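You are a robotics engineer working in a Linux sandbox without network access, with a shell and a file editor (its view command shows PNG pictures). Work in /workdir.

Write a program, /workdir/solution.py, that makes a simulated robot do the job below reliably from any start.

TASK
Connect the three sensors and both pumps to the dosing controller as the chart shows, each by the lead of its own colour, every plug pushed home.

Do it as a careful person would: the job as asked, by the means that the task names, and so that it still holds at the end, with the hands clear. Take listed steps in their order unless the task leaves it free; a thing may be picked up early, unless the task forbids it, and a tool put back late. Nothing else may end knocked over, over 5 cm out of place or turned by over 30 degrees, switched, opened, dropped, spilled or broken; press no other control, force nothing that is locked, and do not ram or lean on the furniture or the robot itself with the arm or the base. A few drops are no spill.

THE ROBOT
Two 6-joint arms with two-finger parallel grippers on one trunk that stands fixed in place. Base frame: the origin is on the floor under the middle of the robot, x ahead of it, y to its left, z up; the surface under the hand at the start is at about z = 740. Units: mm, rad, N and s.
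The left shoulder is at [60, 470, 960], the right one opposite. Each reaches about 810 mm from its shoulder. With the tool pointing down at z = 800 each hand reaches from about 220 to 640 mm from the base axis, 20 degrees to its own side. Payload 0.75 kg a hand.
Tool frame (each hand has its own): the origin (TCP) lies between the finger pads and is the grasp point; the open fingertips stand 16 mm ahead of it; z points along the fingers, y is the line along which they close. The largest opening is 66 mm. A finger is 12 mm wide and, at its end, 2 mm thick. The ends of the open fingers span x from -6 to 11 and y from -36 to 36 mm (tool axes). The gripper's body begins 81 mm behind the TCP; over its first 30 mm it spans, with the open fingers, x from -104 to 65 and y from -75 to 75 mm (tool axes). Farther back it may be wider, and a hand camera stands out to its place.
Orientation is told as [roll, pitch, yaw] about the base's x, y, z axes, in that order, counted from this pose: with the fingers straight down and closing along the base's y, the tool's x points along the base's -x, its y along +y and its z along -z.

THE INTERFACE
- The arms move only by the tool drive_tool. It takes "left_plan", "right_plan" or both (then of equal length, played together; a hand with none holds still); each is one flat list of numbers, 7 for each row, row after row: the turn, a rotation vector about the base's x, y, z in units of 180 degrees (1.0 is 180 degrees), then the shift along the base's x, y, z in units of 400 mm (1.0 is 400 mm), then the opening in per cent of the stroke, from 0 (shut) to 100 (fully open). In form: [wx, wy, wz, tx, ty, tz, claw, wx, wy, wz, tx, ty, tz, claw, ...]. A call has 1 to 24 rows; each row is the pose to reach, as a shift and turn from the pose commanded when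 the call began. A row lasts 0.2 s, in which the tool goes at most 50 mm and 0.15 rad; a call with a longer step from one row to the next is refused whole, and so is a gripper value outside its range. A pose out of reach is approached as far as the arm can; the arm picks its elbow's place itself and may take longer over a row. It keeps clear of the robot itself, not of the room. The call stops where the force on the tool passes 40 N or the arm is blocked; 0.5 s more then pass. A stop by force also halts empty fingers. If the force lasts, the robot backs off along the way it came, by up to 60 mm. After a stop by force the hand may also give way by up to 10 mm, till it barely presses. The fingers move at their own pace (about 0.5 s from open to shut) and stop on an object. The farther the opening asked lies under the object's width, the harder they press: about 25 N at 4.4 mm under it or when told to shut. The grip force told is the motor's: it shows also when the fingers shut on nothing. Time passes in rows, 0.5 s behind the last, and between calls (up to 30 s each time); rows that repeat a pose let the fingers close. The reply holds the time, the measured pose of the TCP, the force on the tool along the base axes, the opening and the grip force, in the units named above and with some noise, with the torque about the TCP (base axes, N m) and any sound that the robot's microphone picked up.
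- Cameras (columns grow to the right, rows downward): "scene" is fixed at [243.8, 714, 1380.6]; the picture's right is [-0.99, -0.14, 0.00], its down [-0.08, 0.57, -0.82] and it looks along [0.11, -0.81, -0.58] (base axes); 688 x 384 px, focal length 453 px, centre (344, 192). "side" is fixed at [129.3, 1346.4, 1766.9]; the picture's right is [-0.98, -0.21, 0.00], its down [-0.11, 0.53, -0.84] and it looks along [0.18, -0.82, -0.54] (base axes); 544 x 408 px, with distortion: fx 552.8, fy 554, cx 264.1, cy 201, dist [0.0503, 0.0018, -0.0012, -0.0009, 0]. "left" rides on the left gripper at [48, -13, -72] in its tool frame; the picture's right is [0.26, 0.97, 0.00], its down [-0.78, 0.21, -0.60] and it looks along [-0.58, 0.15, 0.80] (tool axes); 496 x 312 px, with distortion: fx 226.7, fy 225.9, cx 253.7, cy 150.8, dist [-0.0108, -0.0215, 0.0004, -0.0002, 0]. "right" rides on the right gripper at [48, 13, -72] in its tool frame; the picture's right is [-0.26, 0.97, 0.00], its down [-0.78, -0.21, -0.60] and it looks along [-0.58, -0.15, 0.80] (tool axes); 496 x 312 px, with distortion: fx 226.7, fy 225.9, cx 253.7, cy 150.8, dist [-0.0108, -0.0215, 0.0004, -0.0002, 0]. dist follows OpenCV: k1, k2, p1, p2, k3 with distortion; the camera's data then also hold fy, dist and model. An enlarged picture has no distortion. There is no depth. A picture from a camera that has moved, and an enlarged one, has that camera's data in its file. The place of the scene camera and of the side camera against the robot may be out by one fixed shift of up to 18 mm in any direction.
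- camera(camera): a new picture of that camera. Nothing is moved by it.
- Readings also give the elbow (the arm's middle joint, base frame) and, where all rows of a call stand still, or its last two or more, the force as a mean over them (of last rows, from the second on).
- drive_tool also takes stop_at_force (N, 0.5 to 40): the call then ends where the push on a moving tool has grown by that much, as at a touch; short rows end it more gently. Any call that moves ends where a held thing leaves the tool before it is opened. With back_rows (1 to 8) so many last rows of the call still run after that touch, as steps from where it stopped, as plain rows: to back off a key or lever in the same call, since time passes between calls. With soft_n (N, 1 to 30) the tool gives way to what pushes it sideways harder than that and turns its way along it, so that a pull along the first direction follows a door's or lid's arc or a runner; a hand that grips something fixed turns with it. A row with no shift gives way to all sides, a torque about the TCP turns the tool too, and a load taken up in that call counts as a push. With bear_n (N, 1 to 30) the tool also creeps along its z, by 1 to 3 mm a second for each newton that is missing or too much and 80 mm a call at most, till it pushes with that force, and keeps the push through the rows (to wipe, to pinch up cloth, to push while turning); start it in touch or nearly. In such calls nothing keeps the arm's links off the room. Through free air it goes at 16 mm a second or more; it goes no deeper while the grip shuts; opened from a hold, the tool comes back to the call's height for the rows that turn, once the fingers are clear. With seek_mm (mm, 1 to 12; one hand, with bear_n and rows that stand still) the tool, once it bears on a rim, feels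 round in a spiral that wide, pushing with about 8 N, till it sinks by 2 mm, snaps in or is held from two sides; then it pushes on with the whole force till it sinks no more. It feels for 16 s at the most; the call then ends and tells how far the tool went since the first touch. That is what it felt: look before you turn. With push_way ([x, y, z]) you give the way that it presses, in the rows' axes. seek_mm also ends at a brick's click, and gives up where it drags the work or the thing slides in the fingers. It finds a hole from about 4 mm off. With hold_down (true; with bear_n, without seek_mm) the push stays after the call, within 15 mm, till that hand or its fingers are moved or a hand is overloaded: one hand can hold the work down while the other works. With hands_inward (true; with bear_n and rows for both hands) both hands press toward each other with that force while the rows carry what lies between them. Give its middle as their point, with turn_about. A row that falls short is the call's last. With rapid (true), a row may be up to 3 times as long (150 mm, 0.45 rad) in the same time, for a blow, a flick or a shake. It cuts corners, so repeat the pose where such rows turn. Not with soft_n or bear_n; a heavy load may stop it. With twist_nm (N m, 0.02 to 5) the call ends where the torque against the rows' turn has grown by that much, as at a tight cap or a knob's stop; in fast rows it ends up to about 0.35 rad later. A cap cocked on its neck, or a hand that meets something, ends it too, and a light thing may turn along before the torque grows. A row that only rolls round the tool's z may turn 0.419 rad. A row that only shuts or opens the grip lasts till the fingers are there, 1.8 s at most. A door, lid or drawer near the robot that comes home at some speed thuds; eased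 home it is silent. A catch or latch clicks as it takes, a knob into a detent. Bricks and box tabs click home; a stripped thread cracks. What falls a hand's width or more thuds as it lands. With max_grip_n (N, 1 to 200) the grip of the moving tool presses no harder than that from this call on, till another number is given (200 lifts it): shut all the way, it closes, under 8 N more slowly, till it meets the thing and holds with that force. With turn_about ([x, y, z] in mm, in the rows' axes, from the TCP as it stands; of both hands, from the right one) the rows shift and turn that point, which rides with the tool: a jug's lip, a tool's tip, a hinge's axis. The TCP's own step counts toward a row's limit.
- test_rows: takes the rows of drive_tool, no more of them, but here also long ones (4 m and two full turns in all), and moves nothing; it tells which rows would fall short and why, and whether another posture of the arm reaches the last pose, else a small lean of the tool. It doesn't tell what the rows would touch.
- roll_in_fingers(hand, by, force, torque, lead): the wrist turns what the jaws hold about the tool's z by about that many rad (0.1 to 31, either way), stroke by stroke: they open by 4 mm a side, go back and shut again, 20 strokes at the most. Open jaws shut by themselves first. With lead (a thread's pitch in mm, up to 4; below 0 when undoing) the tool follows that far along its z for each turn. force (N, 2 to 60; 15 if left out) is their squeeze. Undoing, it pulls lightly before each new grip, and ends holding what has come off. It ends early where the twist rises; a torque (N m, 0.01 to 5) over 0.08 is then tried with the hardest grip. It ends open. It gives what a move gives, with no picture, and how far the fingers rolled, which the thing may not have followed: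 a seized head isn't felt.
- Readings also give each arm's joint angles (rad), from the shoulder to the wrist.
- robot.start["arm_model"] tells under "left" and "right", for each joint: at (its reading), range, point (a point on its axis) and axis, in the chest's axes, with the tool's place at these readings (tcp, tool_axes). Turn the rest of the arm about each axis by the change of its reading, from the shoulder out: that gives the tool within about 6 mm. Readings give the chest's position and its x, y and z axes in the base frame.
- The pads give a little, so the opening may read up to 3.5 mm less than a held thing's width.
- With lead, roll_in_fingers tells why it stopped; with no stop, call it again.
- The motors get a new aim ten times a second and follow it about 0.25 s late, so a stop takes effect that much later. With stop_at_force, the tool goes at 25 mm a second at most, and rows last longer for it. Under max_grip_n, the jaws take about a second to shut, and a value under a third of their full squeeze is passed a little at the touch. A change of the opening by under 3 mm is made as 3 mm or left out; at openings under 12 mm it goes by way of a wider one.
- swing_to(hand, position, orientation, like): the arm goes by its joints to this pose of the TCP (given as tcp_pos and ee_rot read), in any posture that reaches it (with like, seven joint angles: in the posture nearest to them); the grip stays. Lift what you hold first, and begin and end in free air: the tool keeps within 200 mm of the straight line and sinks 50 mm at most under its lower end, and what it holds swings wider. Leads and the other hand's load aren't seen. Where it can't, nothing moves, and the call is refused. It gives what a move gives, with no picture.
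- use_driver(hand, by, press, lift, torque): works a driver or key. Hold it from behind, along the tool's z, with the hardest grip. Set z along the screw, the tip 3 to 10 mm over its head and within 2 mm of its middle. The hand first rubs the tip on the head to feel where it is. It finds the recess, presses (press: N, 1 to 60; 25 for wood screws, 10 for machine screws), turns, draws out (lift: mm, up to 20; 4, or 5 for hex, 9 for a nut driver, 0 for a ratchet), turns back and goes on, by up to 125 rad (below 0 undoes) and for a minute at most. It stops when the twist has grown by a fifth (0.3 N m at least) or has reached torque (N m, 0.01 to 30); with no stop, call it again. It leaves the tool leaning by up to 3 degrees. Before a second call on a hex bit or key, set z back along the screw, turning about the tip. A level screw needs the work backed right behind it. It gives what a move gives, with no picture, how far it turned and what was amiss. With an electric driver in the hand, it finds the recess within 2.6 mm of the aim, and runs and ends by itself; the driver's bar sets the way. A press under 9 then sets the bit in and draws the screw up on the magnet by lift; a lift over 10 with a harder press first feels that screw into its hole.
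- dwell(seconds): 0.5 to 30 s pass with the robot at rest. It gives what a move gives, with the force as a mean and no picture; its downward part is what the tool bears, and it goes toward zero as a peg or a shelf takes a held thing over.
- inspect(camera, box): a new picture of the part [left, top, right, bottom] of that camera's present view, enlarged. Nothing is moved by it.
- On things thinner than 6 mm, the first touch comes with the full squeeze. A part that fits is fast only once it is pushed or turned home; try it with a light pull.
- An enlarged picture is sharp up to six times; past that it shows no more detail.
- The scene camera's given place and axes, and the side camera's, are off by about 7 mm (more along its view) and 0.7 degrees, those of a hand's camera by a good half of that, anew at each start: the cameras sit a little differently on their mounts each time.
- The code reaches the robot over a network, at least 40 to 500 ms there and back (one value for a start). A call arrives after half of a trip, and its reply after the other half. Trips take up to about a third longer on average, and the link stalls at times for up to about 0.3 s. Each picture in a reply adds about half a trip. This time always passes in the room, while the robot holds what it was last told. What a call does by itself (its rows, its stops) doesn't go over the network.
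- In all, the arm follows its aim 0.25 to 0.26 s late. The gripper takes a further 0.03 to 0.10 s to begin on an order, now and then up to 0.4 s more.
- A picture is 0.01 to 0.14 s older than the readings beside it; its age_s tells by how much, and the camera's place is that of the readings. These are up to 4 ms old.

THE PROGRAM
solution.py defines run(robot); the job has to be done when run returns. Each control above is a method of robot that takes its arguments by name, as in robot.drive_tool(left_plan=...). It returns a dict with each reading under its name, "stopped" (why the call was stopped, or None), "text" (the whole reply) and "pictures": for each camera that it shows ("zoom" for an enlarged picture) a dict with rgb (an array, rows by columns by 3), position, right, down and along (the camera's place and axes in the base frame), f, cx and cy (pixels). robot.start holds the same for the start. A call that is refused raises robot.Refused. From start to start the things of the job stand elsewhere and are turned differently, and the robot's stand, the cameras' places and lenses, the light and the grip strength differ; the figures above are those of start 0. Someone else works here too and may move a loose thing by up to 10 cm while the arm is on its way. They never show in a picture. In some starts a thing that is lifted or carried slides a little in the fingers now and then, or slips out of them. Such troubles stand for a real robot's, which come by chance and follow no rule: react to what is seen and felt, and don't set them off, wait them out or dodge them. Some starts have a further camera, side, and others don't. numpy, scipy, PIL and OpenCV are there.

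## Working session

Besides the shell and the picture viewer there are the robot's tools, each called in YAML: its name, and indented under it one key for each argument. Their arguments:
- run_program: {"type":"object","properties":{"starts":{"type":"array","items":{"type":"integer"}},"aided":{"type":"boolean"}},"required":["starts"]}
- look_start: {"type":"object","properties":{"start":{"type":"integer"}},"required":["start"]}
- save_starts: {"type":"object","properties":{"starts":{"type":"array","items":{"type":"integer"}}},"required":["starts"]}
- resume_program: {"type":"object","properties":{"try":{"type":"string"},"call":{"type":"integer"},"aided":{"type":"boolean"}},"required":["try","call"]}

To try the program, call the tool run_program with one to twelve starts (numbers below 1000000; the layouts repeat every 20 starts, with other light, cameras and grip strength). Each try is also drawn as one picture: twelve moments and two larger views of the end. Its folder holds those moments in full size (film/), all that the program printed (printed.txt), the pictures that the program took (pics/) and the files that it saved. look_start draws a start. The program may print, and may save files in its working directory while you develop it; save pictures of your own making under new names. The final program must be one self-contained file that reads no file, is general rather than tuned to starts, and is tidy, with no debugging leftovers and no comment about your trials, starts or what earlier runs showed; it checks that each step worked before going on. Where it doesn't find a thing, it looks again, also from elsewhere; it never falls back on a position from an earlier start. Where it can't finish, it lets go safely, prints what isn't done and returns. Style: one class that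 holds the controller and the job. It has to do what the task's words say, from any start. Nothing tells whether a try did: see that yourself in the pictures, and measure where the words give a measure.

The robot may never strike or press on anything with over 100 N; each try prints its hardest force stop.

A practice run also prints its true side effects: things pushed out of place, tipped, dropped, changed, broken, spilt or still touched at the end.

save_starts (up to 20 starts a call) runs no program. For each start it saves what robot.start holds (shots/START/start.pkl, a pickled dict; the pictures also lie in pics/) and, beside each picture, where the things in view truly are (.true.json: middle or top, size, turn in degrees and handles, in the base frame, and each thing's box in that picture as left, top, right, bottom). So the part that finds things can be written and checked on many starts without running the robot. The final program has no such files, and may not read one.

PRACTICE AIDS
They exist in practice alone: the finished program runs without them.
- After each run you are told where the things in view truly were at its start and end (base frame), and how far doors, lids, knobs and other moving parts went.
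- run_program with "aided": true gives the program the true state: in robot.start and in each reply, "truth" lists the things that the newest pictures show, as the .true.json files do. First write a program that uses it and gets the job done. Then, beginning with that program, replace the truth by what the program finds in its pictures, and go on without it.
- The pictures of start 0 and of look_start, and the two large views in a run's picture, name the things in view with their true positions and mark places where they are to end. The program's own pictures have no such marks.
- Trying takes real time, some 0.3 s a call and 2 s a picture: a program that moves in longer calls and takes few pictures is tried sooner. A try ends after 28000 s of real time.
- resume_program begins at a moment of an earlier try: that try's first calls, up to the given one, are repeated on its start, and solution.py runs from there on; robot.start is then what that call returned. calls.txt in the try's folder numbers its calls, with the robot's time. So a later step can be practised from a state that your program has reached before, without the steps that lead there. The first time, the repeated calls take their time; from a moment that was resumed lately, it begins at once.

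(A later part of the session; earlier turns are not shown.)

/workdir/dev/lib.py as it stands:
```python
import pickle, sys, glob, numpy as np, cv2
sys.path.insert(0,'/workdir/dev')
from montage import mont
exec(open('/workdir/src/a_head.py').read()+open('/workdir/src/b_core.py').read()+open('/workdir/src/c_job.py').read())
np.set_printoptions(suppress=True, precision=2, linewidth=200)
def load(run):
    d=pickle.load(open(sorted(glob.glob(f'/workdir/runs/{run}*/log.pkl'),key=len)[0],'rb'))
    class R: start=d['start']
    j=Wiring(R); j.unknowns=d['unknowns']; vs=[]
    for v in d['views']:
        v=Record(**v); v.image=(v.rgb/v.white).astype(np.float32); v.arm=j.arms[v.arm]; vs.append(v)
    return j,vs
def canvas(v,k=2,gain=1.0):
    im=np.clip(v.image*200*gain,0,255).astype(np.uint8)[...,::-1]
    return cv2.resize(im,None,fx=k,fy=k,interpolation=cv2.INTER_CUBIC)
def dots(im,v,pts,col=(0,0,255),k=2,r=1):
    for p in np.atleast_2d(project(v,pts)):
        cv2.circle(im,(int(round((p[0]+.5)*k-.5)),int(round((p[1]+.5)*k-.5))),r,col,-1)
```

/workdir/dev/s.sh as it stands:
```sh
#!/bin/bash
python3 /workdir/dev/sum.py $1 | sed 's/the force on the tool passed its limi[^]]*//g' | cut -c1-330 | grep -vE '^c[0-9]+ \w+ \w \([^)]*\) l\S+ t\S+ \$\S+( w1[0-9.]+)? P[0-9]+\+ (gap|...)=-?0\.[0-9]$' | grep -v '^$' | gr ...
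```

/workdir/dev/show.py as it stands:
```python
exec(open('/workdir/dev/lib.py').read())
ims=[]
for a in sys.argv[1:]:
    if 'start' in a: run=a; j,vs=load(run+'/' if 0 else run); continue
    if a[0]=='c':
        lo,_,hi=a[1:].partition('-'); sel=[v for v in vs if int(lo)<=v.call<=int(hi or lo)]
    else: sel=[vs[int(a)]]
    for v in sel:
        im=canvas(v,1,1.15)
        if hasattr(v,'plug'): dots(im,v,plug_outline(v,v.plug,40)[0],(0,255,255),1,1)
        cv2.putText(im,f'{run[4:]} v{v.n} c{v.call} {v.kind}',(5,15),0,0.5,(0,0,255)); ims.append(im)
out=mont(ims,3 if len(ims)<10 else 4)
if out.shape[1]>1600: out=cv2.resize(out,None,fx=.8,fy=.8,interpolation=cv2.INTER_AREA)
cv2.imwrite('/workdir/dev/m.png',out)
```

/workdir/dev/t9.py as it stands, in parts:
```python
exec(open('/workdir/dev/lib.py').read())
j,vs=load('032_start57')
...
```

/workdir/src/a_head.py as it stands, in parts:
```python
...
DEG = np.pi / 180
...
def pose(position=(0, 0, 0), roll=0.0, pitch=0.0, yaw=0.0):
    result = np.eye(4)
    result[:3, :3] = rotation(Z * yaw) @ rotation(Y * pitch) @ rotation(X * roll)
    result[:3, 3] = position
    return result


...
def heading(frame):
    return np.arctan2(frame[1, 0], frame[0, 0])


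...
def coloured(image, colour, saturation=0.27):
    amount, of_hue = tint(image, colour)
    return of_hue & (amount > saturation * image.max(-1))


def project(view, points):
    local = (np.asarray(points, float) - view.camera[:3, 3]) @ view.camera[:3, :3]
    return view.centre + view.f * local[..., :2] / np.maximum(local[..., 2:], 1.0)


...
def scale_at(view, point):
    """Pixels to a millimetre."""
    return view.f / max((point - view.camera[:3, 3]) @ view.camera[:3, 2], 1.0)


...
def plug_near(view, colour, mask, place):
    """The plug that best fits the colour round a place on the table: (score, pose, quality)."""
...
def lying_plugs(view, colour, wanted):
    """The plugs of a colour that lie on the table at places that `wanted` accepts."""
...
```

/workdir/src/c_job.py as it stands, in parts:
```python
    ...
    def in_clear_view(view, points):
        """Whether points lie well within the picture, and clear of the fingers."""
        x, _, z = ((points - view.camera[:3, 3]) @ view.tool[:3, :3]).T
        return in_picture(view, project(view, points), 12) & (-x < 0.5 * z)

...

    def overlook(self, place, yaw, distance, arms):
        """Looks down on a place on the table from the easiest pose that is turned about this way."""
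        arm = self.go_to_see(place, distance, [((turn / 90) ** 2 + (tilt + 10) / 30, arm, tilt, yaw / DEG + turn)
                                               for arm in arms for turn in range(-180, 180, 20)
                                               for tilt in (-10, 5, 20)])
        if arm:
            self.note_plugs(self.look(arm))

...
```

run_program:
  starts: [112,113,114,115,116,117,118,119,120,121,122,123]

```text
start 112: the program ran to its end; ended at 499 s after 369 calls; force stops 0; side effects: none; picture: runs/038_start112/film.png
truly, at the start (base frame, mm): blue lead middle [311.0, 144.0, 743.0]; blue plug middle [266.0, 12.0, 747.0], turned -126.0 degrees; blue plug middle [305.0, 4.0, 747.0], turned -118.0 degrees; yellow lead middle [336.0, 255.0, 744.0]; yellow plug middle [349.0, 118.0, 747.0], turned -78.0 degrees; yellow plug middle [387.0, 125.0, 747.0], turned 7.0 degrees; green lead middle [388.0, 155.0, 744.0]; green plug middle [419.0, 20.0, 747.0], turned 33.0 degrees; green plug middle [457.0, 33.0, 747.0], turned 18.0 degrees; purple lead middle [315.0, -227.0, 743.0]; purple plug middle [318.0, -91.0, 747.0], turned 82.0 degrees; purple plug middle [357.0, -96.0, 747.0], turned -102.0 degrees; red lead middle [360.0, -190.0, 743.0]; red plug middle [413.0, -64.0, 747.0], turned 9.0 degrees; red plug middle [447.0, -84.0, 747.0], turned -2.0 degrees
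truly, at the end (base frame, mm): blue lead middle [406.0, 204.0, 776.0]; blue plug middle [518.0, 100.0, 785.0], turned -15.0 degrees; blue plug middle [518.0, 325.0, 785.0], turned 39.0 degrees; yellow lead middle [422.0, 194.0, 771.0]; yellow plug middle [518.0, 55.0, 785.0], turned 88.0 degrees; yellow plug middle [518.0, 262.0, 785.0], turned 99.0 degrees; green lead middle [405.0, 144.0, 760.0]; green plug middle [518.0, 11.0, 785.0], turned 90.0 degrees; green plug middle [518.0, 199.0, 785.0], turned 138.0 degrees; purple lead middle [387.0, -134.0, 762.0]; purple plug middle [516.0, -50.0, 785.0], turned 92.0 degrees; purple plug middle [516.0, -210.0, 785.0], turned -147.0 degrees; red lead middle [391.0, -202.0, 763.0]; red plug middle [516.0, -100.0, 785.0], turned -134.0 degrees; red plug middle [516.0, -305.0, 785.0], turned -83.0 degrees
all ten plugs are home

start 113: the program ran to its end; ended at 679 s after 402 calls; force stops 0; side effects: none; picture: runs/038_start113/film.png
truly, at the start (base frame, mm): blue lead middle [217.0, 21.0, 744.0]; blue plug middle [185.0, -118.0, 747.0], turned 48.0 degrees; blue plug middle [225.0, -114.0, 747.0], turned -49.0 degrees; yellow lead middle [249.0, 47.0, 743.0]; yellow plug middle [302.0, -79.0, 747.0], turned -56.0 degrees; yellow plug middle [338.0, -63.0, 747.0], turned 90.0 degrees; green lead middle [442.0, 146.0, 743.0]; green plug middle [390.0, 23.0, 747.0], turned -128.0 degrees; green plug middle [426.0, 5.0, 747.0], turned 83.0 degrees; purple lead middle [355.0, -374.0, 744.0]; purple plug middle [292.0, -253.0, 747.0], turned -69.0 degrees; purple plug middle [328.0, -238.0, 747.0], turned 154.0 degrees; red lead middle [363.0, -259.0, 744.0]; red plug middle [398.0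, -125.0, 747.0], turned -4.0 degrees; red plug middle [435.0, -142.0, 747.0], turned -108.0 degrees
truly, at the end (base frame, mm): blue lead middle [382.0, 86.0, 759.0]; blue plug middle [468.0, 0.0, 785.0], turned -83.0 degrees; blue plug middle [468.0, 225.0, 785.0], turned 154.0 degrees; yellow lead middle [400.0, 96.0, 773.0]; yellow plug middle [468.0, -45.0, 785.0], turned -92.0 degrees; yellow plug middle [468.0, 162.0, 785.0], turned 169.0 degrees; green lead middle [341.0, 16.0, 762.0]; green plug middle [468.0, -90.0, 785.0], turned 90.0 degrees; green plug middle [468.0, 99.0, 785.0], turned -92.0 degrees; purple lead middle [337.0, -234.0, 761.0]; purple plug middle [465.0, -150.0, 786.0], turned -161.0 degrees; purple plug middle [466.0, -310.0, 785.0], turned -93.0 degrees; red lead middle [344.0, -314.0, 759.0]; red plug middle [466.0, -200.0, 785.0], turned -148.0 degrees; red plug middle [465.0, -405.0, 784.0], turned -78.0 degrees
all ten plugs are home

start 114: the program ran to its end; ended at 514 s after 394 calls; force stops 1, the hardest at 40 N; side effects: none; picture: runs/038_start114/film.png
truly, at the start (base frame, mm): blue lead middle [287.0, 157.0, 744.0]; blue plug middle [206.0, 40.0, 747.0], turned -39.0 degrees; blue plug middle [243.0, 28.0, 747.0], turned -118.0 degrees; yellow lead middle [293.0, 141.0, 744.0]; yellow plug middle [290.0, 2.0, 747.0], turned 86.0 degrees; yellow plug middle [330.0, 7.0, 747.0], turned -63.0 degrees; green lead middle [389.0, 98.0, 743.0]; green plug middle [381.0, -42.0, 747.0], turned -97.0 degrees; green plug middle [421.0, -38.0, 747.0], turned -78.0 degrees; purple lead middle [359.0, -263.0, 743.0]; purple plug middle [265.0, -163.0, 747.0], turned 146.0 degrees; purple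 plug middle [298.0, -140.0, 747.0], turned 75.0 degrees; red lead middle [323.0, -308.0, 744.0]; red plug middle [349.0, -175.0, 747.0], turned -109.0 degrees; red plug middle [387.0, -185.0, 747.0], turned -113.0 degrees; lead chart middle [727.0, -226.0, 873.0], turned -104.0 degrees
truly, at the end (base frame, mm): blue lead middle [386.0, 171.0, 768.0]; blue plug middle [468.0, 50.0, 785.0], turned 88.0 degrees; blue plug middle [468.0, 275.0, 785.0], turned -90.0 degrees; yellow lead middle [392.0, 132.0, 777.0]; yellow plug middle [468.0, 6.0, 785.0], turned 89.0 degrees; yellow plug middle [468.0, 212.0, 785.0], turned 85.0 degrees; green lead middle [391.0, 108.0, 774.0]; green plug middle [468.0, -39.0, 785.0], turned 90.0 degrees; green plug middle [468.0, 149.0, 785.0], turned -89.0 degrees; purple lead middle [338.0, -180.0, 763.0]; purple plug middle [466.0, -100.0, 786.0], turned -159.0 degrees; purple plug middle [466.0, -260.0, 785.0], turned -92.0 degrees; red lead middle [342.0, -259.0, 761.0]; red plug middle [466.0, -150.0, 785.0], turned -87.0 degrees; red plug middle [466.0, -355.0, 785.0], turned -90.0 degrees
connect: the fingers hold 20.1 mm, not a plug
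all ten plugs are home

start 115: the program ran to its end; ended at 553 s after 379 calls; force stops 0; side effects: none; picture: runs/038_start115/film.png
truly, at the start (base frame, mm): blue lead middle [342.0, 59.0, 746.0]; blue plug middle [252.0, -43.0, 747.0], turned -131.0 degrees; blue plug middle [284.0, -66.0, 747.0], turned 62.0 degrees; yellow lead middle [298.0, 180.0, 743.0]; yellow plug middle [301.0, 41.0, 747.0], turned -166.0 degrees; yellow plug middle [341.0, 48.0, 747.0], turned -51.0 degrees; green lead middle [498.0, 176.0, 743.0]; green plug middle [447.0, 57.0, 747.0], turned -108.0 degrees; green plug middle [480.0, 35.0, 747.0], turned 88.0 degrees; purple lead middle [354.0, -258.0, 743.0]; purple plug middle [330.0, -123.0, 747.0], turned -31.0 degrees; purple plug middle [370.0, -122.0, 747.0], turned -22.0 degrees; red lead middle [415.0, -168.0, 743.0]; red plug middle [384.0, -32.0, 747.0], turned 94.0 degrees; red plug middle [424.0, -35.0, 747.0], turned 71.0 degrees; lead chart middle [748.0, -75.0, 873.0], turned -82.0 degrees
truly, at the end (base frame, mm): blue lead middle [449.0, 195.0, 760.0]; blue plug middle [518.0, 100.0, 785.0], turned -177.0 degrees; blue plug middle [518.0, 325.0, 785.0], turned -87.0 degrees; yellow lead middle [392.0, 160.0, 762.0]; yellow plug middle [518.0, 55.0, 785.0], turned 91.0 degrees; yellow plug middle [518.0, 262.0, 785.0], turned 24.0 degrees; green lead middle [394.0, 98.0, 761.0]; green plug middle [518.0, 11.0, 785.0], turned 90.0 degrees; green plug middle [518.0, 199.0, 785.0], turned -99.0 degrees; purple lead middle [387.0, -132.0, 763.0]; purple plug middle [516.0, -50.0, 785.0], turned 91.0 degrees; purple plug middle [516.0, -210.0, 785.0], turned -154.0 degrees; red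 lead middle [453.0, -231.0, 766.0]; red plug middle [516.0, -100.0, 785.0], turned -135.0 degrees; red plug middle [516.0, -305.0, 785.0], turned -174.0 degrees
all ten plugs are home

start 116: the program ran to its end; ended at 537 s after 379 calls; force stops 0; side effects: none; picture: runs/038_start116/film.png
truly, at the start (base frame, mm): blue lead middle [294.0, 245.0, 743.0]; blue plug middle [204.0, 138.0, 747.0], turned -148.0 degrees; blue plug middle [238.0, 117.0, 747.0], turned -119.0 degrees; yellow lead middle [369.0, 136.0, 743.0]; yellow plug middle [356.0, -2.0, 747.0], turned 101.0 degrees; yellow plug middle [396.0, 1.0, 747.0], turned 92.0 degrees; green lead middle [411.0, 275.0, 743.0]; green plug middle [383.0, 144.0, 747.0], turned 82.0 degrees; green plug middle [422.0, 134.0, 747.0], turned 93.0 degrees; purple lead middle [235.0, -115.0, 743.0]; purple plug middle [256.0, 21.0, 747.0], turned -50.0 degrees; purple plug middle [294.0, 9.0, 747.0], turned -41.0 degrees; red lead middle [367.0, -286.0, 743.0]; red plug middle [407.0, -154.0, 747.0], turned -118.0 degrees; red plug middle [443.0, -171.0, 747.0], turned -125.0 degrees
truly, at the end (base frame, mm): blue lead middle [391.0, 240.0, 770.0]; blue plug middle [468.0, 100.0, 785.0], turned -91.0 degrees; blue plug middle [468.0, 325.0, 785.0], turned -91.0 degrees; yellow lead middle [349.0, 165.0, 757.0]; yellow plug middle [468.0, 55.0, 785.0], turned -120.0 degrees; yellow plug middle [468.0, 262.0, 785.0], turned -82.0 degrees; green lead middle [342.0, 115.0, 761.0]; green plug middle [468.0, 11.0, 785.0], turned 93.0 degrees; green plug middle [468.0, 199.0, 785.0], turned 96.0 degrees; purple lead middle [337.0, -132.0, 763.0]; purple plug middle [466.0, -50.0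, 785.0], turned 97.0 degrees; purple plug middle [466.0, -210.0, 785.0], turned -174.0 degrees; red lead middle [342.0, -208.0, 760.0]; red plug middle [466.0, -100.0, 786.0], turned 176.0 degrees; red plug middle [466.0, -305.0, 785.0], turned -89.0 degrees
all ten plugs are home

start 117: the program ran to its end; ended at 647 s after 455 calls; force stops 0; side effects: none; picture: runs/038_start117/film.png
truly, at the start (base frame, mm): blue lead middle [236.0, 158.0, 743.0]; blue plug middle [204.0, 23.0, 747.0], turned -122.0 degrees; blue plug middle [244.0, 19.0, 747.0], turned -93.0 degrees; yellow lead middle [401.0, 144.0, 744.0]; yellow plug middle [295.0, 49.0, 747.0], turned 99.0 degrees; yellow plug middle [329.0, 29.0, 747.0], turned -166.0 degrees; green lead middle [423.0, 183.0, 744.0]; green plug middle [400.0, 44.0, 747.0], turned -87.0 degrees; green plug middle [442.0, 45.0, 747.0], turned 123.0 degrees; purple lead middle [359.0, -301.0, 743.0]; purple plug middle [296.0, -179.0, 747.0], turned -14.0 degrees; purple plug middle [334.0, -166.0, 747.0], turned -5.0 degrees; red lead middle [460.0, -173.0, 780.0]; red plug middle [393.0, -74.0, 747.0], turned 17.0 degrees; red plug middle [426.0, -52.0, 747.0], turned 63.0 degrees
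truly, at the end (base frame, mm): blue lead middle [344.0, 213.0, 761.0]; blue plug middle [468.0, 100.0, 785.0], turned -163.0 degrees; blue plug middle [468.0, 325.0, 785.0], turned 34.0 degrees; yellow lead middle [418.0, 182.0, 761.0]; yellow plug middle [468.0, 55.0, 785.0], turned -95.0 degrees; yellow plug middle [468.0, 262.0, 785.0], turned 110.0 degrees; green lead middle [433.0, 140.0, 764.0]; green plug middle [468.0, 10.0, 785.0], turned 90.0 degrees; green plug middle [468.0, 199.0, 785.0], turned -96.0 degrees; purple lead middle [337.0, -133.0, 762.0]; purple plug middle [466.0, -50.0, 785.0], turned 97.0 degrees; purple plug middle [466.0, -210.0, 785.0], turned 170.0 degrees; red lead middle [390.0, -237.0, 764.0]; red plug middle [465.0, -101.0, 785.0], turned -98.0 degrees; red plug middle [466.0, -305.0, 785.0], turned 85.0 degrees
all ten plugs are home

start 118: the program ran to its end; ended at 1263 s after 676 calls; force stops 0; side effects: none; picture: runs/038_start118/film.png
truly, at the start (base frame, mm): blue lead middle [372.0, 263.0, 744.0]; blue plug middle [294.0, 147.0, 747.0], turned -151.0 degrees; blue plug middle [330.0, 130.0, 747.0], turned -112.0 degrees; yellow lead middle [312.0, 146.0, 745.0]; yellow plug middle [303.0, 7.0, 747.0], turned 103.0 degrees; yellow plug middle [343.0, 12.0, 747.0], turned 86.0 degrees; green lead middle [407.0, 140.0, 743.0]; green plug middle [413.0, 0.0, 747.0], turned -5.0 degrees; green plug middle [452.0, 9.0, 747.0], turned -91.0 degrees; purple lead middle [279.0, -309.0, 743.0]; purple plug middle [317.0, -177.0, 747.0], turned -57.0 degrees; purple plug middle [353.0, -194.0, 747.0], turned -48.0 degrees; red lead middle [508.0, -331.0, 743.0]; red plug middle [467.0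, -212.0, 747.0], turned 160.0 degrees; red plug middle [502.0, -191.0, 747.0], turned 97.0 degrees
truly, at the end (base frame, mm): blue lead middle [399.0, 160.0, 766.0]; blue plug middle [518.0, 50.0, 785.0], turned 86.0 degrees; blue plug middle [518.0, 275.0, 785.0], turned -77.0 degrees; yellow lead middle [392.0, 116.0, 762.0]; yellow plug middle [518.0, 5.0, 785.0], turned 90.0 degrees; yellow plug middle [518.0, 212.0, 785.0], turned -105.0 degrees; green lead middle [394.0, 67.0, 763.0]; green plug middle [518.0, -39.0, 785.0], turned 90.0 degrees; green plug middle [518.0, 149.0, 785.0], turned -140.0 degrees; purple lead middle [387.0, -186.0, 762.0]; purple plug middle [516.0, -100.0, 786.0], turned -145.0 degrees; purple plug middle [516.0, -260.0, 785.0], turned -94.0 degrees; red lead middle [394.0, -235.0, 763.0]; red plug middle [516.0, -150.0, 785.0], turned 69.0 degrees; red plug middle [516.0, -355.0, 785.0], turned -94.0 degrees
connect: stopped in row 4 (right hand): the held thing left the tool; the commanded pose is now the measured one
connect: the fingers missed the cord
connect: the plug is no longer where it was
connect: the plug is no longer where it was
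all ten plugs are home

start 119: the program ran to its end; ended at 534 s after 417 calls; force stops 0; side effects: none; picture: runs/038_start119/film.png
truly, at the start (base frame, mm): blue lead middle [303.0, 308.0, 743.0]; blue plug middle [282.0, 170.0, 747.0], turned -117.0 degrees; blue plug middle [322.0, 170.0, 747.0], turned -88.0 degrees; yellow lead middle [405.0, 217.0, 743.0]; yellow plug middle [355.0, 96.0, 747.0], turned -82.0 degrees; yellow plug middle [389.0, 76.0, 747.0], turned 74.0 degrees; green lead middle [458.0, 312.0, 743.0]; green plug middle [438.0, 174.0, 747.0], turned -102.0 degrees; green plug middle [478.0, 174.0, 747.0], turned -83.0 degrees; purple lead middle [416.0, -8.0, 743.0]; purple plug middle [459.0, 96.0, 747.0], turned 25.0 degrees; purple plug middle [499.0, 98.0, 747.0], turned 17.0 degrees; red lead middle [497.0, -107.0, 743.0]; red plug middle [460.0, 25.0, 747.0], turned 168.0 degrees; red plug middle [500.0, 31.0, 747.0], turned -134.0 degrees
truly, at the end (base frame, mm): blue lead middle [396.0, 247.0, 763.0]; blue plug middle [518.0, 150.0, 785.0], turned -65.0 degrees; blue plug middle [518.0, 375.0, 785.0], turned -89.0 degrees; yellow lead middle [412.0, 174.0, 767.0]; yellow plug middle [518.0, 105.0, 785.0], turned 101.0 degrees; yellow plug middle [518.0, 312.0, 785.0], turned 91.0 degrees; green lead middle [398.0, 183.0, 760.0]; green plug middle [518.0, 60.0, 785.0], turned 91.0 degrees; green plug middle [518.0, 249.0, 785.0], turned -161.0 degrees; purple lead middle [451.0, -16.0, 792.0]; purple plug middle [516.0, 0.0, 785.0], turned -90.0 degrees; purple plug middle [516.0, -160.0, 785.0], turned 90.0 degrees; red lead middle [446.0, -178.0, 765.0]; red plug middle [516.0, -50.0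, 785.0], turned 94.0 degrees; red plug middle [515.0, -254.0, 786.0], turned -150.0 degrees
all ten plugs are home

start 120: the program ran to its end; ended at 547 s after 378 calls; force stops 0; side effects: none; picture: runs/038_start120/film.png
truly, at the start (base frame, mm): blue lead middle [322.0, 122.0, 744.0]; blue plug middle [255.0, -3.0, 747.0], turned 136.0 degrees; blue plug middle [294.0, -11.0, 747.0], turned -164.0 degrees; yellow lead middle [344.0, 140.0, 745.0]; yellow plug middle [347.0, 0.0, 747.0], turned -61.0 degrees; yellow plug middle [385.0, 8.0, 747.0], turned -67.0 degrees; green lead middle [400.0, 179.0, 745.0]; green plug middle [438.0, 44.0, 747.0], turned 14.0 degrees; green plug middle [477.0, 61.0, 747.0], turned 26.0 degrees; purple lead middle [377.0, -227.0, 743.0]; purple plug middle [314.0, -103.0, 747.0], turned 117.0 degrees; purple plug middle [353.0, -94.0, 747.0], turned -50.0 degrees; red lead middle [438.0, -288.0, 744.0]; red plug middle [439.0, -151.0, 747.0], turned -129.0 degrees; red plug middle [478.0, -156.0, 747.0], turned 177.0 degrees
truly, at the end (base frame, mm): blue lead middle [423.0, 189.0, 780.0]; blue plug middle [518.0, 100.0, 785.0], turned 145.0 degrees; blue plug middle [518.0, 325.0, 785.0], turned 88.0 degrees; yellow lead middle [421.0, 172.0, 777.0]; yellow plug middle [518.0, 55.0, 785.0], turned 90.0 degrees; yellow plug middle [518.0, 262.0, 785.0], turned 107.0 degrees; green lead middle [418.0, 151.0, 765.0]; green plug middle [518.0, 11.0, 785.0], turned 90.0 degrees; green plug middle [518.0, 199.0, 785.0], turned -130.0 degrees; purple lead middle [387.0, -132.0, 763.0]; purple plug middle [516.0, -50.0, 786.0], turned 102.0 degrees; purple plug middle [516.0, -210.0,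 785.0], turned -150.0 degrees; red lead middle [394.0, -207.0, 761.0]; red plug middle [516.0, -100.0, 785.0], turned -92.0 degrees; red plug middle [516.0, -305.0, 785.0], turned 116.0 degrees
all ten plugs are home

start 121: the program ran to its end; ended at 544 s after 428 calls; force stops 3, the hardest at 40 N; side effects: none; picture: runs/038_start121/film.png
truly, at the start (base frame, mm): blue lead middle [354.0, 343.0, 743.0]; blue plug middle [305.0, 213.0, 747.0], turned -129.0 degrees; blue plug middle [344.0, 204.0, 747.0], turned -100.0 degrees; yellow lead middle [459.0, 349.0, 743.0]; yellow plug middle [392.0, 227.0, 747.0], turned -96.0 degrees; yellow plug middle [429.0, 213.0, 747.0], turned -82.0 degrees; green lead middle [561.0, 267.0, 779.0]; green plug middle [499.0, 163.0, 747.0], turned 172.0 degrees; green plug middle [532.0, 140.0, 747.0], turned 122.0 degrees; purple lead middle [350.0, -136.0, 744.0]; purple plug middle [368.0, -1.0, 747.0], turned 17.0 degrees; purple plug middle [407.0, -10.0, 747.0], turned -120.0 degrees; red lead middle [396.0, -31.0, 743.0]; red plug middle [420.0, 105.0, 747.0], turned 69.0 degrees; red plug middle [457.0, 91.0, 747.0], turned -105.0 degrees
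truly, at the end (base frame, mm): blue lead middle [443.0, 313.0, 763.0]; blue plug middle [568.0, 200.0, 785.0], turned -6.0 degrees; blue plug middle [568.0, 425.0, 785.0], turned 101.0 degrees; yellow lead middle [442.0, 263.0, 759.0]; yellow plug middle [568.0, 155.0, 785.0], turned 144.0 degrees; yellow plug middle [568.0, 362.0, 785.0], turned 71.0 degrees; green lead middle [454.0, 240.0, 762.0]; green plug middle [568.0, 110.0, 785.0], turned 91.0 degrees; green plug middle [568.0, 299.0, 785.0], turned -103.0 degrees; purple lead middle [442.0, -58.0, 762.0]; purple plug middle [565.0, 51.0, 785.0], turned -91.0 degrees; purple plug middle [566.0, -110.0, 785.0], turned 90.0 degrees; red lead middle [478.0, -113.0, 768.0]; red plug middle [565.0, 1.0, 785.0], turned -92.0 degrees; red plug middle [566.0, -205.0, 785.0], turned -135.0 degrees
all ten plugs are home

start 122: the program ran to its end; ended at 602 s after 374 calls; force stops 0; side effects: none; picture: runs/038_start122/film.png
truly, at the start (base frame, mm): blue lead middle [314.0, 190.0, 743.0]; blue plug middle [257.0, 62.0, 747.0], turned -131.0 degrees; blue plug middle [296.0, 52.0, 747.0], turned 142.0 degrees; yellow lead middle [397.0, 246.0, 743.0]; yellow plug middle [357.0, 115.0, 747.0], turned -92.0 degrees; yellow plug middle [393.0, 104.0, 747.0], turned 88.0 degrees; green lead middle [434.0, 147.0, 743.0]; green plug middle [420.0, 6.0, 747.0], turned -141.0 degrees; green plug middle [459.0, 16.0, 747.0], turned -115.0 degrees; purple lead middle [391.0, -184.0, 743.0]; purple plug middle [302.0, -81.0, 747.0], turned 0.0 degrees; purple plug middle [335.0, -59.0, 747.0], turned 9.0 degrees; red lead middle [506.0, -173.0, 780.0]; red plug middle [444.0, -68.0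, 747.0], turned 20.0 degrees; red plug middle [481.0, -51.0, 747.0], turned 23.0 degrees
truly, at the end (base frame, mm): blue lead middle [398.0, 211.0, 760.0]; blue plug middle [518.0, 100.0, 785.0], turned 90.0 degrees; blue plug middle [518.0, 325.0, 785.0], turned -38.0 degrees; yellow lead middle [394.0, 162.0, 760.0]; yellow plug middle [518.0, 55.0, 785.0], turned 88.0 degrees; yellow plug middle [518.0, 262.0, 785.0], turned -81.0 degrees; green lead middle [408.0, 142.0, 762.0]; green plug middle [518.0, 10.0, 785.0], turned 90.0 degrees; green plug middle [518.0, 199.0, 785.0], turned -96.0 degrees; purple lead middle [391.0, -129.0, 763.0]; purple plug middle [516.0, -50.0, 785.0], turned 84.0 degrees; purple plug middle [516.0, -210.0, 785.0], turned -89.0 degrees; red lead middle [449.0, -243.0, 767.0]; red plug middle [516.0, -100.0, 785.0], turned -90.0 degrees; red plug middle [516.0, -305.0, 785.0], turned 44.0 degrees
all ten plugs are home

start 123: the program ran to its end; ended at 505 s after 379 calls; force stops 0; side effects: none; picture: runs/038_start123/film.png
truly, at the start (base frame, mm): blue lead middle [390.0, 69.0, 748.0]; blue plug middle [295.0, -31.0, 747.0], turned 53.0 degrees; blue plug middle [328.0, -54.0, 747.0], turned 42.0 degrees; yellow lead middle [306.0, 219.0, 743.0]; yellow plug middle [335.0, 83.0, 747.0], turned -52.0 degrees; yellow plug middle [372.0, 96.0, 747.0], turned -163.0 degrees; green lead middle [453.0, 158.0, 743.0]; green plug middle [452.0, 19.0, 747.0], turned 104.0 degrees; green plug middle [492.0, 24.0, 747.0], turned -78.0 degrees; purple lead middle [321.0, -290.0, 743.0]; purple plug middle [294.0, -155.0, 747.0], turned -29.0 degrees; purple plug middle [334.0, -153.0, 747.0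], turned -21.0 degrees; red lead middle [390.0, -191.0, 743.0]; red plug middle [426.0, -56.0, 747.0], turned 67.0 degrees; red plug middle [458.0, -80.0, 747.0], turned 24.0 degrees
truly, at the end (base frame, mm): blue lead middle [439.0, 170.0, 775.0]; blue plug middle [518.0, 50.0, 785.0], turned 90.0 degrees; blue plug middle [518.0, 275.0, 785.0], turned 80.0 degrees; yellow lead middle [391.0, 110.0, 766.0]; yellow plug middle [518.0, 5.0, 785.0], turned 87.0 degrees; yellow plug middle [518.0, 212.0, 785.0], turned 80.0 degrees; green lead middle [403.0, 95.0, 769.0]; green plug middle [518.0, -39.0, 785.0], turned 90.0 degrees; green plug middle [518.0, 149.0, 785.0], turned 98.0 degrees; purple lead middle [387.0, -181.0, 762.0]; purple plug middle [516.0, -99.0, 785.0], turned -115.0 degrees; purple plug middle [516.0, -260.0, 785.0], turned -85.0 degrees; red lead middle [395.0, -271.0, 759.0]; red plug middle [516.0, -150.0, 785.0], turned -105.0 degrees; red plug middle [515.0, -355.0, 784.0], turned -76.0 degrees
all ten plugs are home
```

```bash
cd /workdir; dev/s.sh 038 | cut -c1-300
```

```text
===== 038_start112
CHECK c348 t471.2 bld=-0.0 yed=0.1 grd=0.0 blc=-0.4 yec=-0.1 grc=0.1 puc=-1.4 rec=-0.5 pud=-0.7 red=-0.5
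END plugged 10 setbacks {} calls 370 t 499.4 wall 1103 cpu 26
===== 038_start113
c330 blc N (181,-112 h-106 c0.0) None [TUG c330 bl(181,-112,745 h-106 q0.99 c0.0*)] [tug left [224.7   0.1 756.4] to [344.7   0.1 756.4] length 120]
END plugged 10 setbacks {'blue': 0.5} calls 403 t 679.0 wall 1332 cpu 29
===== 038_start114
c131 grc l (382,-32 h-87 c0.0) l0 t27 $2.2 [!40N] w20.1 [XX c138 t181.5 pick: the fingers hold 20.1 mm, not a plug]
c242 bld l (246,34 h-127 c0.0) l0 t22 $0.8 P7+ gap=0.9 gap=-0.1
END plugged 10 setbacks {'green': 1} calls 395 t 513.6 wall 1148 cpu 34
===== 038_start115
END plugged 10 setbacks {} calls 380 t 552.4 wall 1139 cpu 28
===== 038_start116
c291 bld l (237,119 h-115 c0.5) l0 t22 $0.2 P9+ gap=0.9 gap=0.0
END plugged 10 setbacks {} calls 380 t 536.9 wall 1032 cpu 29
===== 038_start117
c139 grd l (448,45 h-102 c0.0) l24 t-12 $17.5 w15.7 [LAY c150 grd]
c353 grd l (400,243 h26 c0.6) l0 t22 $1.9 w18.2 P4- [SHED c376] P10+ gap=-0.1
CHECK c399 t578.8 bld=0.1 yed=0.4 grd=0.8 [AGAIN c405 grd 0.8] w16.8 grd=-0.2 blc=-0.0 yec=0.2 grc=-0.3 puc=-0.3 rec=0.1 pud=-0.3 red=-0.4
END plugged 10 setbacks {} calls 456 t 647.3 wall 1354 cpu 37
===== 038_start118
c346 puc r (334,-192 h52 c0.2C) l8 t32 $2.3 [TUG c348 pu(336,-191,745 h51 q0.57 c0.0C*)] [tug right [ 295.2 -250.2  755. ] to [ 265.2 -310.2  755. ] length 72] [! c358 t642.0 ['stopped in row 4 (right hand): the held thing left the tool; the commanded pose is now the ] [XX c358 t642.0 move: stopped 
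c434 puc r (326,-204 h56 c0.0C) l8 t22 $2.5 [TUG c436 pu(327,-203,745 h54 q0.46 c0.2C*)] [tug right [ 285.1 -280.1  755. ] to [ 285.1 -370.1  755. ] length 88] [XX c450 t834.5 tug: the fingers missed the cord]
c492 puc r (329,-209 h37 c0.6) l-8 t32 $4.8 [XX c494 t923.1 close_look: the plug is no longer where it was]
c561 puc r (326,-205 h54 c0.1C) l8 t22 $5.4 [XX c564 t1066.1 close_look: the plug is no longer where it was]
c576 puc r (326,-204 h54 c0.0C) l8 t32 $6.7 [TUG c576 pu(326,-204,747 h54 q0.52 c0.0C*)] [tug right [ 282.4 -312.1  755. ] to [ 282.4 -402.1  755. ] length 120]
CHECK c620 t1168.4 red=-0.5 pud=-0.4 rec=-0.4 puc=-0.5 grc=0.2 yec=-0.4 blc=-0.7 grd=0.8 [AGAIN c637 grd 0.8] grd=0.1 yed=-0.0 bld=-0.0
END plugged 10 setbacks {'purple': 4.5} calls 677 t 1263.2 wall 2187 cpu 56
===== 038_start119
c228 pud l (500,95 h93 c0.0) l-24 t-12 $19.2 [LAY c240 pud]
c350 pud l (396,60 h-62 c0.0) l0 t17 $10.1 [LAY c360 pud]
END plugged 10 setbacks {} calls 418 t 534.2 wall 1166 cpu 32
===== 038_start120
CHECK c357 t517.5 bld=0.1 yed=-0.1 grd=-0.1 blc=-0.1 yec=-0.4 grc=-0.0 puc=-1.2 rec=-0.5 pud=-0.4 red=-0.4
END plugged 10 setbacks {} calls 379 t 546.9 wall 1130 cpu 30
===== 038_start121
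c128 rec l (421,108 h72 c0.0) l-8 t27 $4.8 [!40N] P6+ gap=0.4
c160 red r (458,95 h74 c0.0) l-16 t32 $5.3 P6+ gap=None
c255 puc r (371,1 h84 c0.0) l0 t22 $10.0 [LAY c265 puc]
c337 puc l (338,55 h80 c0.0) l-8 t22 $4.0 [!40N] P7+ gap=0.5
CHECK c366 t472.7 bld=-0.0 yed=-0.1 grd=0.0 blc=-0.2 yec=0.1 grc=-0.2 puc=0.6 rec=0.8 [AGAIN c382 rec 0.8] [!40N] rec=0.1 pud=None pud=-0.4 red=-0.7
CHECK c405 t517.2 red=-0.6 pud=None pud=-0.4 rec=-0.1 puc=0.5 grc=-0.2 yec=-0.0 blc=-0.3 grd=0.0 yed=-0.1 bld=-0.0
END plugged 10 setbacks {} calls 429 t 544.4 wall 1146 cpu 32
===== 038_start122
END plugged 10 setbacks {} calls 375 t 601.6 wall 1225 cpu 34
===== 038_start123
c33 red r (452,-82 h53 c0.0) l0 t22 $0.9 P7+ gap=0.7 gap=0.6
CHECK c356 t474.9 bld=0.0 yed=-0.1 grd=0.2 blc=-0.5 yec=-0.0 grc=None grc=-0.1 puc=-0.5 rec=-0.5 pud=-0.6 red=0.5
END plugged 10 setbacks {} calls 380 t 505.1 wall 1058 cpu 29
```

```bash
cd /workdir; awk '/PLAN c346 /,/CHECK c620/' runs/038_start118/dbg.txt | grep -E 'PLAN|XX|TUG|tug|jaws|shift|close|!!' | cut -c1-170; python3 dev/show.py 038_start118 c346-366
```

```text
PLAN c346 t616.1 puc right pu(334,-192,747 h52 q0.57 c0.2C*) lean 8 tilt 32 cost 2.3
  close v87 pu(336,-191,745 h51 q0.57 c0.0C*) 0 28
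 TUG c348 pu(336,-191,745 h51 q0.57 c0.0C*)
  tug right [ 295.2 -250.2  755. ] to [ 265.2 -310.2  755. ] length 72
  cord shift v89 [ 0.9 -0.5  0. ]
  jaws 3.2 -> 4.2 2.9
  !! c358 t642.0 ['stopped in row 4 (right hand): the held thing left the tool; the commanded pose is now the measured one']
XX c358 t642.0 move: stopped in row 4 (right hand): the held thing left the tool; the commanded pose is now the measured one
  jaws 30 -> 29.7 0.1
PLAN c434 t802.0 puc right pu(326,-204,747 h56 q0.46 c0.0C*) lean 8 tilt 22 cost 2.5
  close v122 pu(327,-203,745 h54 q0.46 c0.2C*) 0 28
 TUG c436 pu(327,-203,745 h54 q0.46 c0.2C*)
  tug right [ 285.1 -280.1  755. ] to [ 285.1 -370.1  755. ] length 88
  cord shift v124 [-1.3 -0.6  6. ]
  jaws 3.2 -> 3.6 0.1
  jaws 18 -> 18.6 0.2
  jaws 3.2 -> 3.0 0.0
XX c450 t834.5 tug: the fingers missed the cord
  jaws 30 -> 30.0 0.1
PLAN c492 t917.2 puc right pu(329,-209,747 h37 q0.49 c0.6*) lean -8 tilt 32 cost 4.8
XX c494 t923.1 close_look: the plug is no longer where it was
PLAN c561 t1058.5 puc right pu(326,-205,747 h54 q0.49 c0.1C*) lean 8 tilt 22 cost 5.4
XX c564 t1066.1 close_look: the plug is no longer where it was
PLAN c576 t1089.7 puc right pu(326,-204,747 h54 q0.52 c0.0C*) lean 8 tilt 32 cost 6.7
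 TUG c576 pu(326,-204,747 h54 q0.52 c0.0C*)
  tug right [ 282.4 -312.1  755. ] to [ 282.4 -402.1  755. ] length 120
  cord shift v183 [-0.  0.  0.]
  jaws 3.2 -> 3.9 2.8
  jaws 30 -> 29.7 0.1
PLAN c592 t1121.5 puc right pu(298,-279,745 h77 q0.99 c0.0*) lean 8 tilt 22 cost 5.6
  close v186 pu(298,-278,744 h78 q0.99 c0.0*) 0 28
  jaws 0 -> 12.9 33.2
  !! c615 t1161.2 ['heard: snap']
  jaws 30 -> 30.0 0.0
```

View /workdir/dev/m.png

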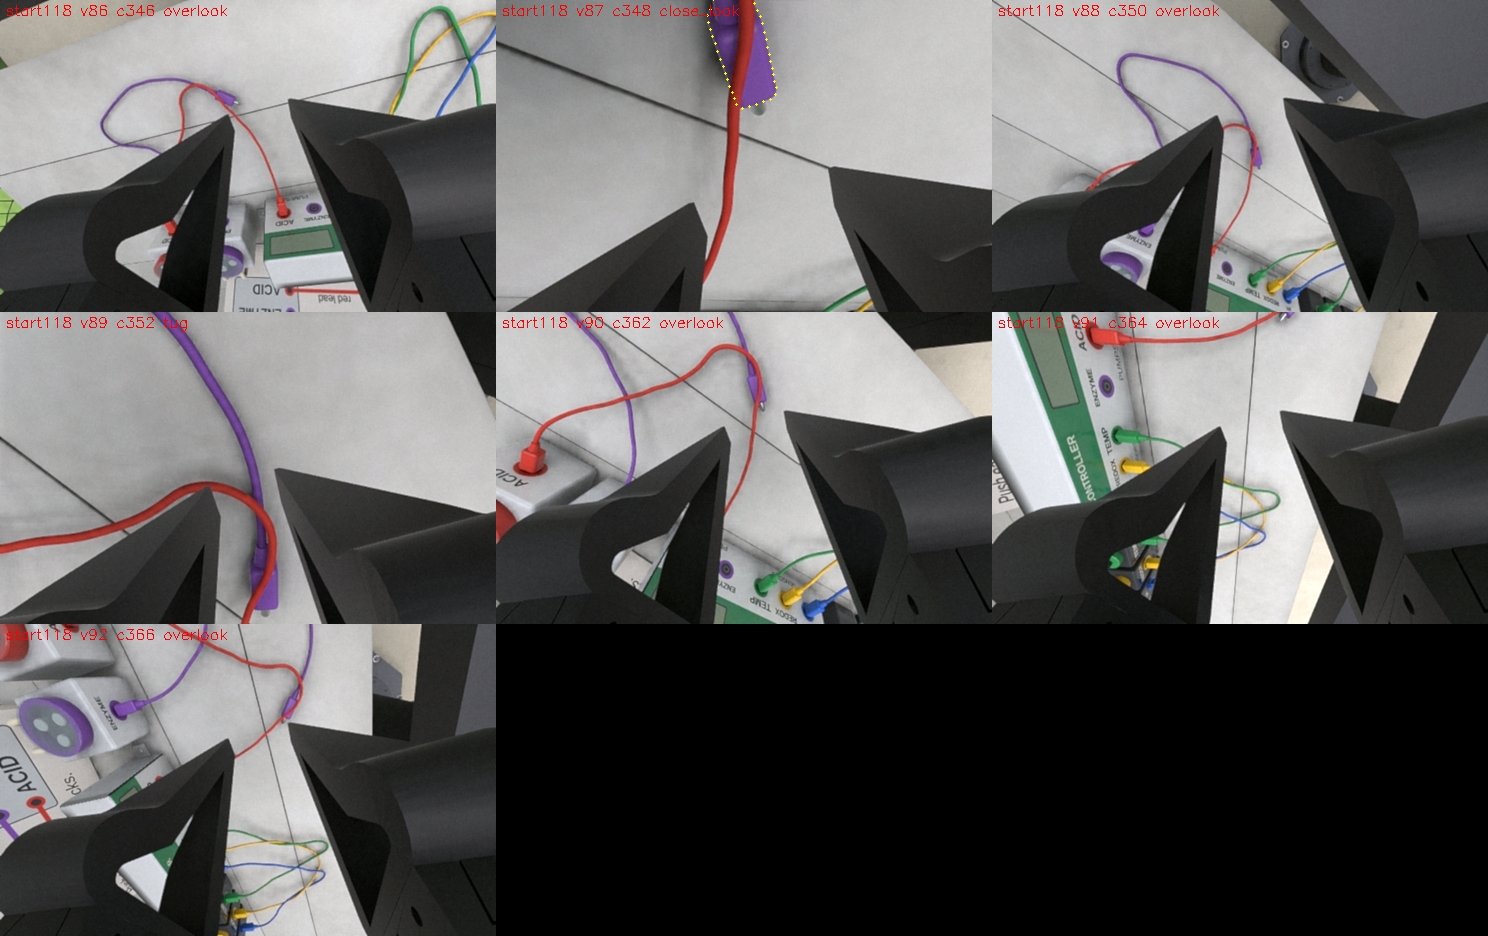

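```bash
cd /workdir; cat dev/lib.py | head -40; cat > dev/t_cov.py <<'E'
exec(open('/workdir/dev/lib.py').read())
j,vs=load('038_start118')
P=np.array([326,-204,747.])
tiles=[]
for v in vs[88:184]:
    if v.kind not in('overlook','close_look') or not j.in_clear_view(v,P) or np.linalg.norm(v.camera[:3,3]-P)>480: continue
    mask = coloured(v.image, 'purple', 0.3); th=cv2.distanceTransform(mask.astype(np.uint8), cv2.DIST_L2, 5)
    u=project(v,P); s=scale_at(v,P); r=int(12*s); x,y=u.astype(int)
    t=(th[max(0,y-r):y+r,max(0,x-r):x+r].max()-0.5)/s
    f=lying_plugs(v,'purple',lambda p:np.linalg.norm(p-P)<25)
    pn=plug_near(v,'purple',mask.astype(np.float32),P)
    print(v.n,v.kind,'scale %.2f'%s,'radius %.1f'%t,[(p.pose[:2,3].round(),round(heading(p.pose)/DEG),round(p.quality,2)) for p in f],'near q %.2f'%pn[2])
    R=int(35*s); im=cv2.copyMakeBorder(np.clip(v.image*200,0,255).astype(np.uint8),R,R,R,R,0)[y:y+2*R,x:x+2*R]
    im=cv2.resize(im,(200,200),interpolation=cv2.INTER_NEAREST); cv2.putText(im,str(v.n),(3,15),0,0.5,(0,0,0)); tiles.append(im)
tiles+= [tiles[0]*0]*(-len(tiles)%7)
cv2.imwrite('dev/m.png',np.vstack([np.hstack(tiles[i:i+7]) for i in range(0,len(tiles),7)])[...,::-1])
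E
python3 dev/t_cov.py
```

```text
import pickle, sys, glob, numpy as np, cv2
sys.path.insert(0,'/workdir/dev')
from montage import mont
exec(open('/workdir/src/a_head.py').read()+open('/workdir/src/b_core.py').read()+open('/workdir/src/c_job.py').read())
np.set_printoptions(suppress=True, precision=2, linewidth=200)
def load(run):
    d=pickle.load(open(sorted(glob.glob(f'/workdir/runs/{run}*/log.pkl'),key=len)[0],'rb'))
    class R: start=d['start']
    j=Wiring(R); j.unknowns=d['unknowns']; vs=[]
    for v in d['views']:
        v=Record(**v); v.image=(v.rgb/v.white).astype(np.float32); v.arm=j.arms[v.arm]; vs.append(v)
    return j,vs
def canvas(v,k=2,gain=1.0):
    im=np.clip(v.image*200*gain,0,255).astype(np.uint8)[...,::-1]
    return cv2.resize(im,None,fx=k,fy=k,interpolation=cv2.INTER_CUBIC)
def dots(im,v,pts,col=(0,0,255),k=2,r=1):
    for p in np.atleast_2d(project(v,pts)):
        cv2.circle(im,(int(round((p[0]+.5)*k-.5)),int(round((p[1]+.5)*k-.5))),r,col,-1)
90 overlook scale 0.99 radius 3.9 [] near q 0.49
92 overlook scale 0.73 radius 4.3 [] near q 0.47
98 overlook scale 0.70 radius 2.4 [] near q 0.33
99 overlook scale 0.79 radius 6.2 [] near q 0.38
104 overlook scale 0.93 radius 4.2 [] near q 0.47
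106 overlook scale 0.73 radius 4.8 [] near q 0.44
112 overlook scale 0.70 radius 2.4 [] near q 0.30
113 overlook scale 0.79 radius 6.2 [] near q 0.39
114 overlook scale 0.88 radius 5.8 [] near q 0.41
119 overlook scale 0.92 radius 3.8 [] near q 0.55
121 overlook scale 0.73 radius 5.0 [(array([ 326., -204.]), 56, np.float64(0.46))] near q 0.48
122 close_look scale 3.12 radius 5.7 [(array([ 327., -203.]), 54, np.float64(0.56))] near q 0.56
125 overlook scale 0.97 radius 4.7 [] near q 0.45
127 overlook scale 0.73 radius 4.8 [] near q 0.46
133 overlook scale 0.70 radius 2.4 [] near q 0.30
134 overlook scale 0.80 radius 6.2 [] near q 0.35
135 overlook scale 0.87 radius 5.6 [] near q 0.38
140 overlook scale 0.93 radius 4.2 [] near q 0.41
142 overlook scale 0.74 radius 4.7 [(array([ 329., -209.]), 37, np.float64(0.49))] near q 0.46
143 close_look scale 3.19 radius 3.8 [] near q 0.83
144 overlook scale 0.92 radius 3.8 [] near q 0.35
146 overlook scale 0.73 radius 4.8 [] near q 0.46
149 overlook scale 0.92 radius 3.8 [] near q 0.43
151 overlook scale 0.73 radius 5.1 [] near q 0.44
157 overlook scale 0.70 radius 2.4 [] near q 0.30
158 overlook scale 0.79 radius 6.2 [] near q 0.34
159 overlook scale 0.87 radius 5.8 [] near q 0.44
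164 overlook scale 0.93 radius 4.0 [] near q 0.42
166 overlook scale 0.74 radius 5.0 [] near q 0.42
172 overlook scale 0.71 radius 2.4 [] near q 0.29
173 overlook scale 0.79 radius 6.2 [] near q 0.41
174 overlook scale 0.86 radius 5.7 [(array([ 326., -205.]), 54, np.float64(0.49))] near q 0.49
175 close_look scale 3.06 radius 5.5 [(array([ 326., -204.]), 52, np.float64(0.52))] near q 0.52
176 overlook scale 0.94 radius 3.9 [] near q 0.42
178 overlook scale 0.73 radius 4.2 [] near q 0.47
181 overlook scale 0.93 radius 4.8 [(array([ 326., -204.]), 54, np.float64(0.52))] near q 0.52
```

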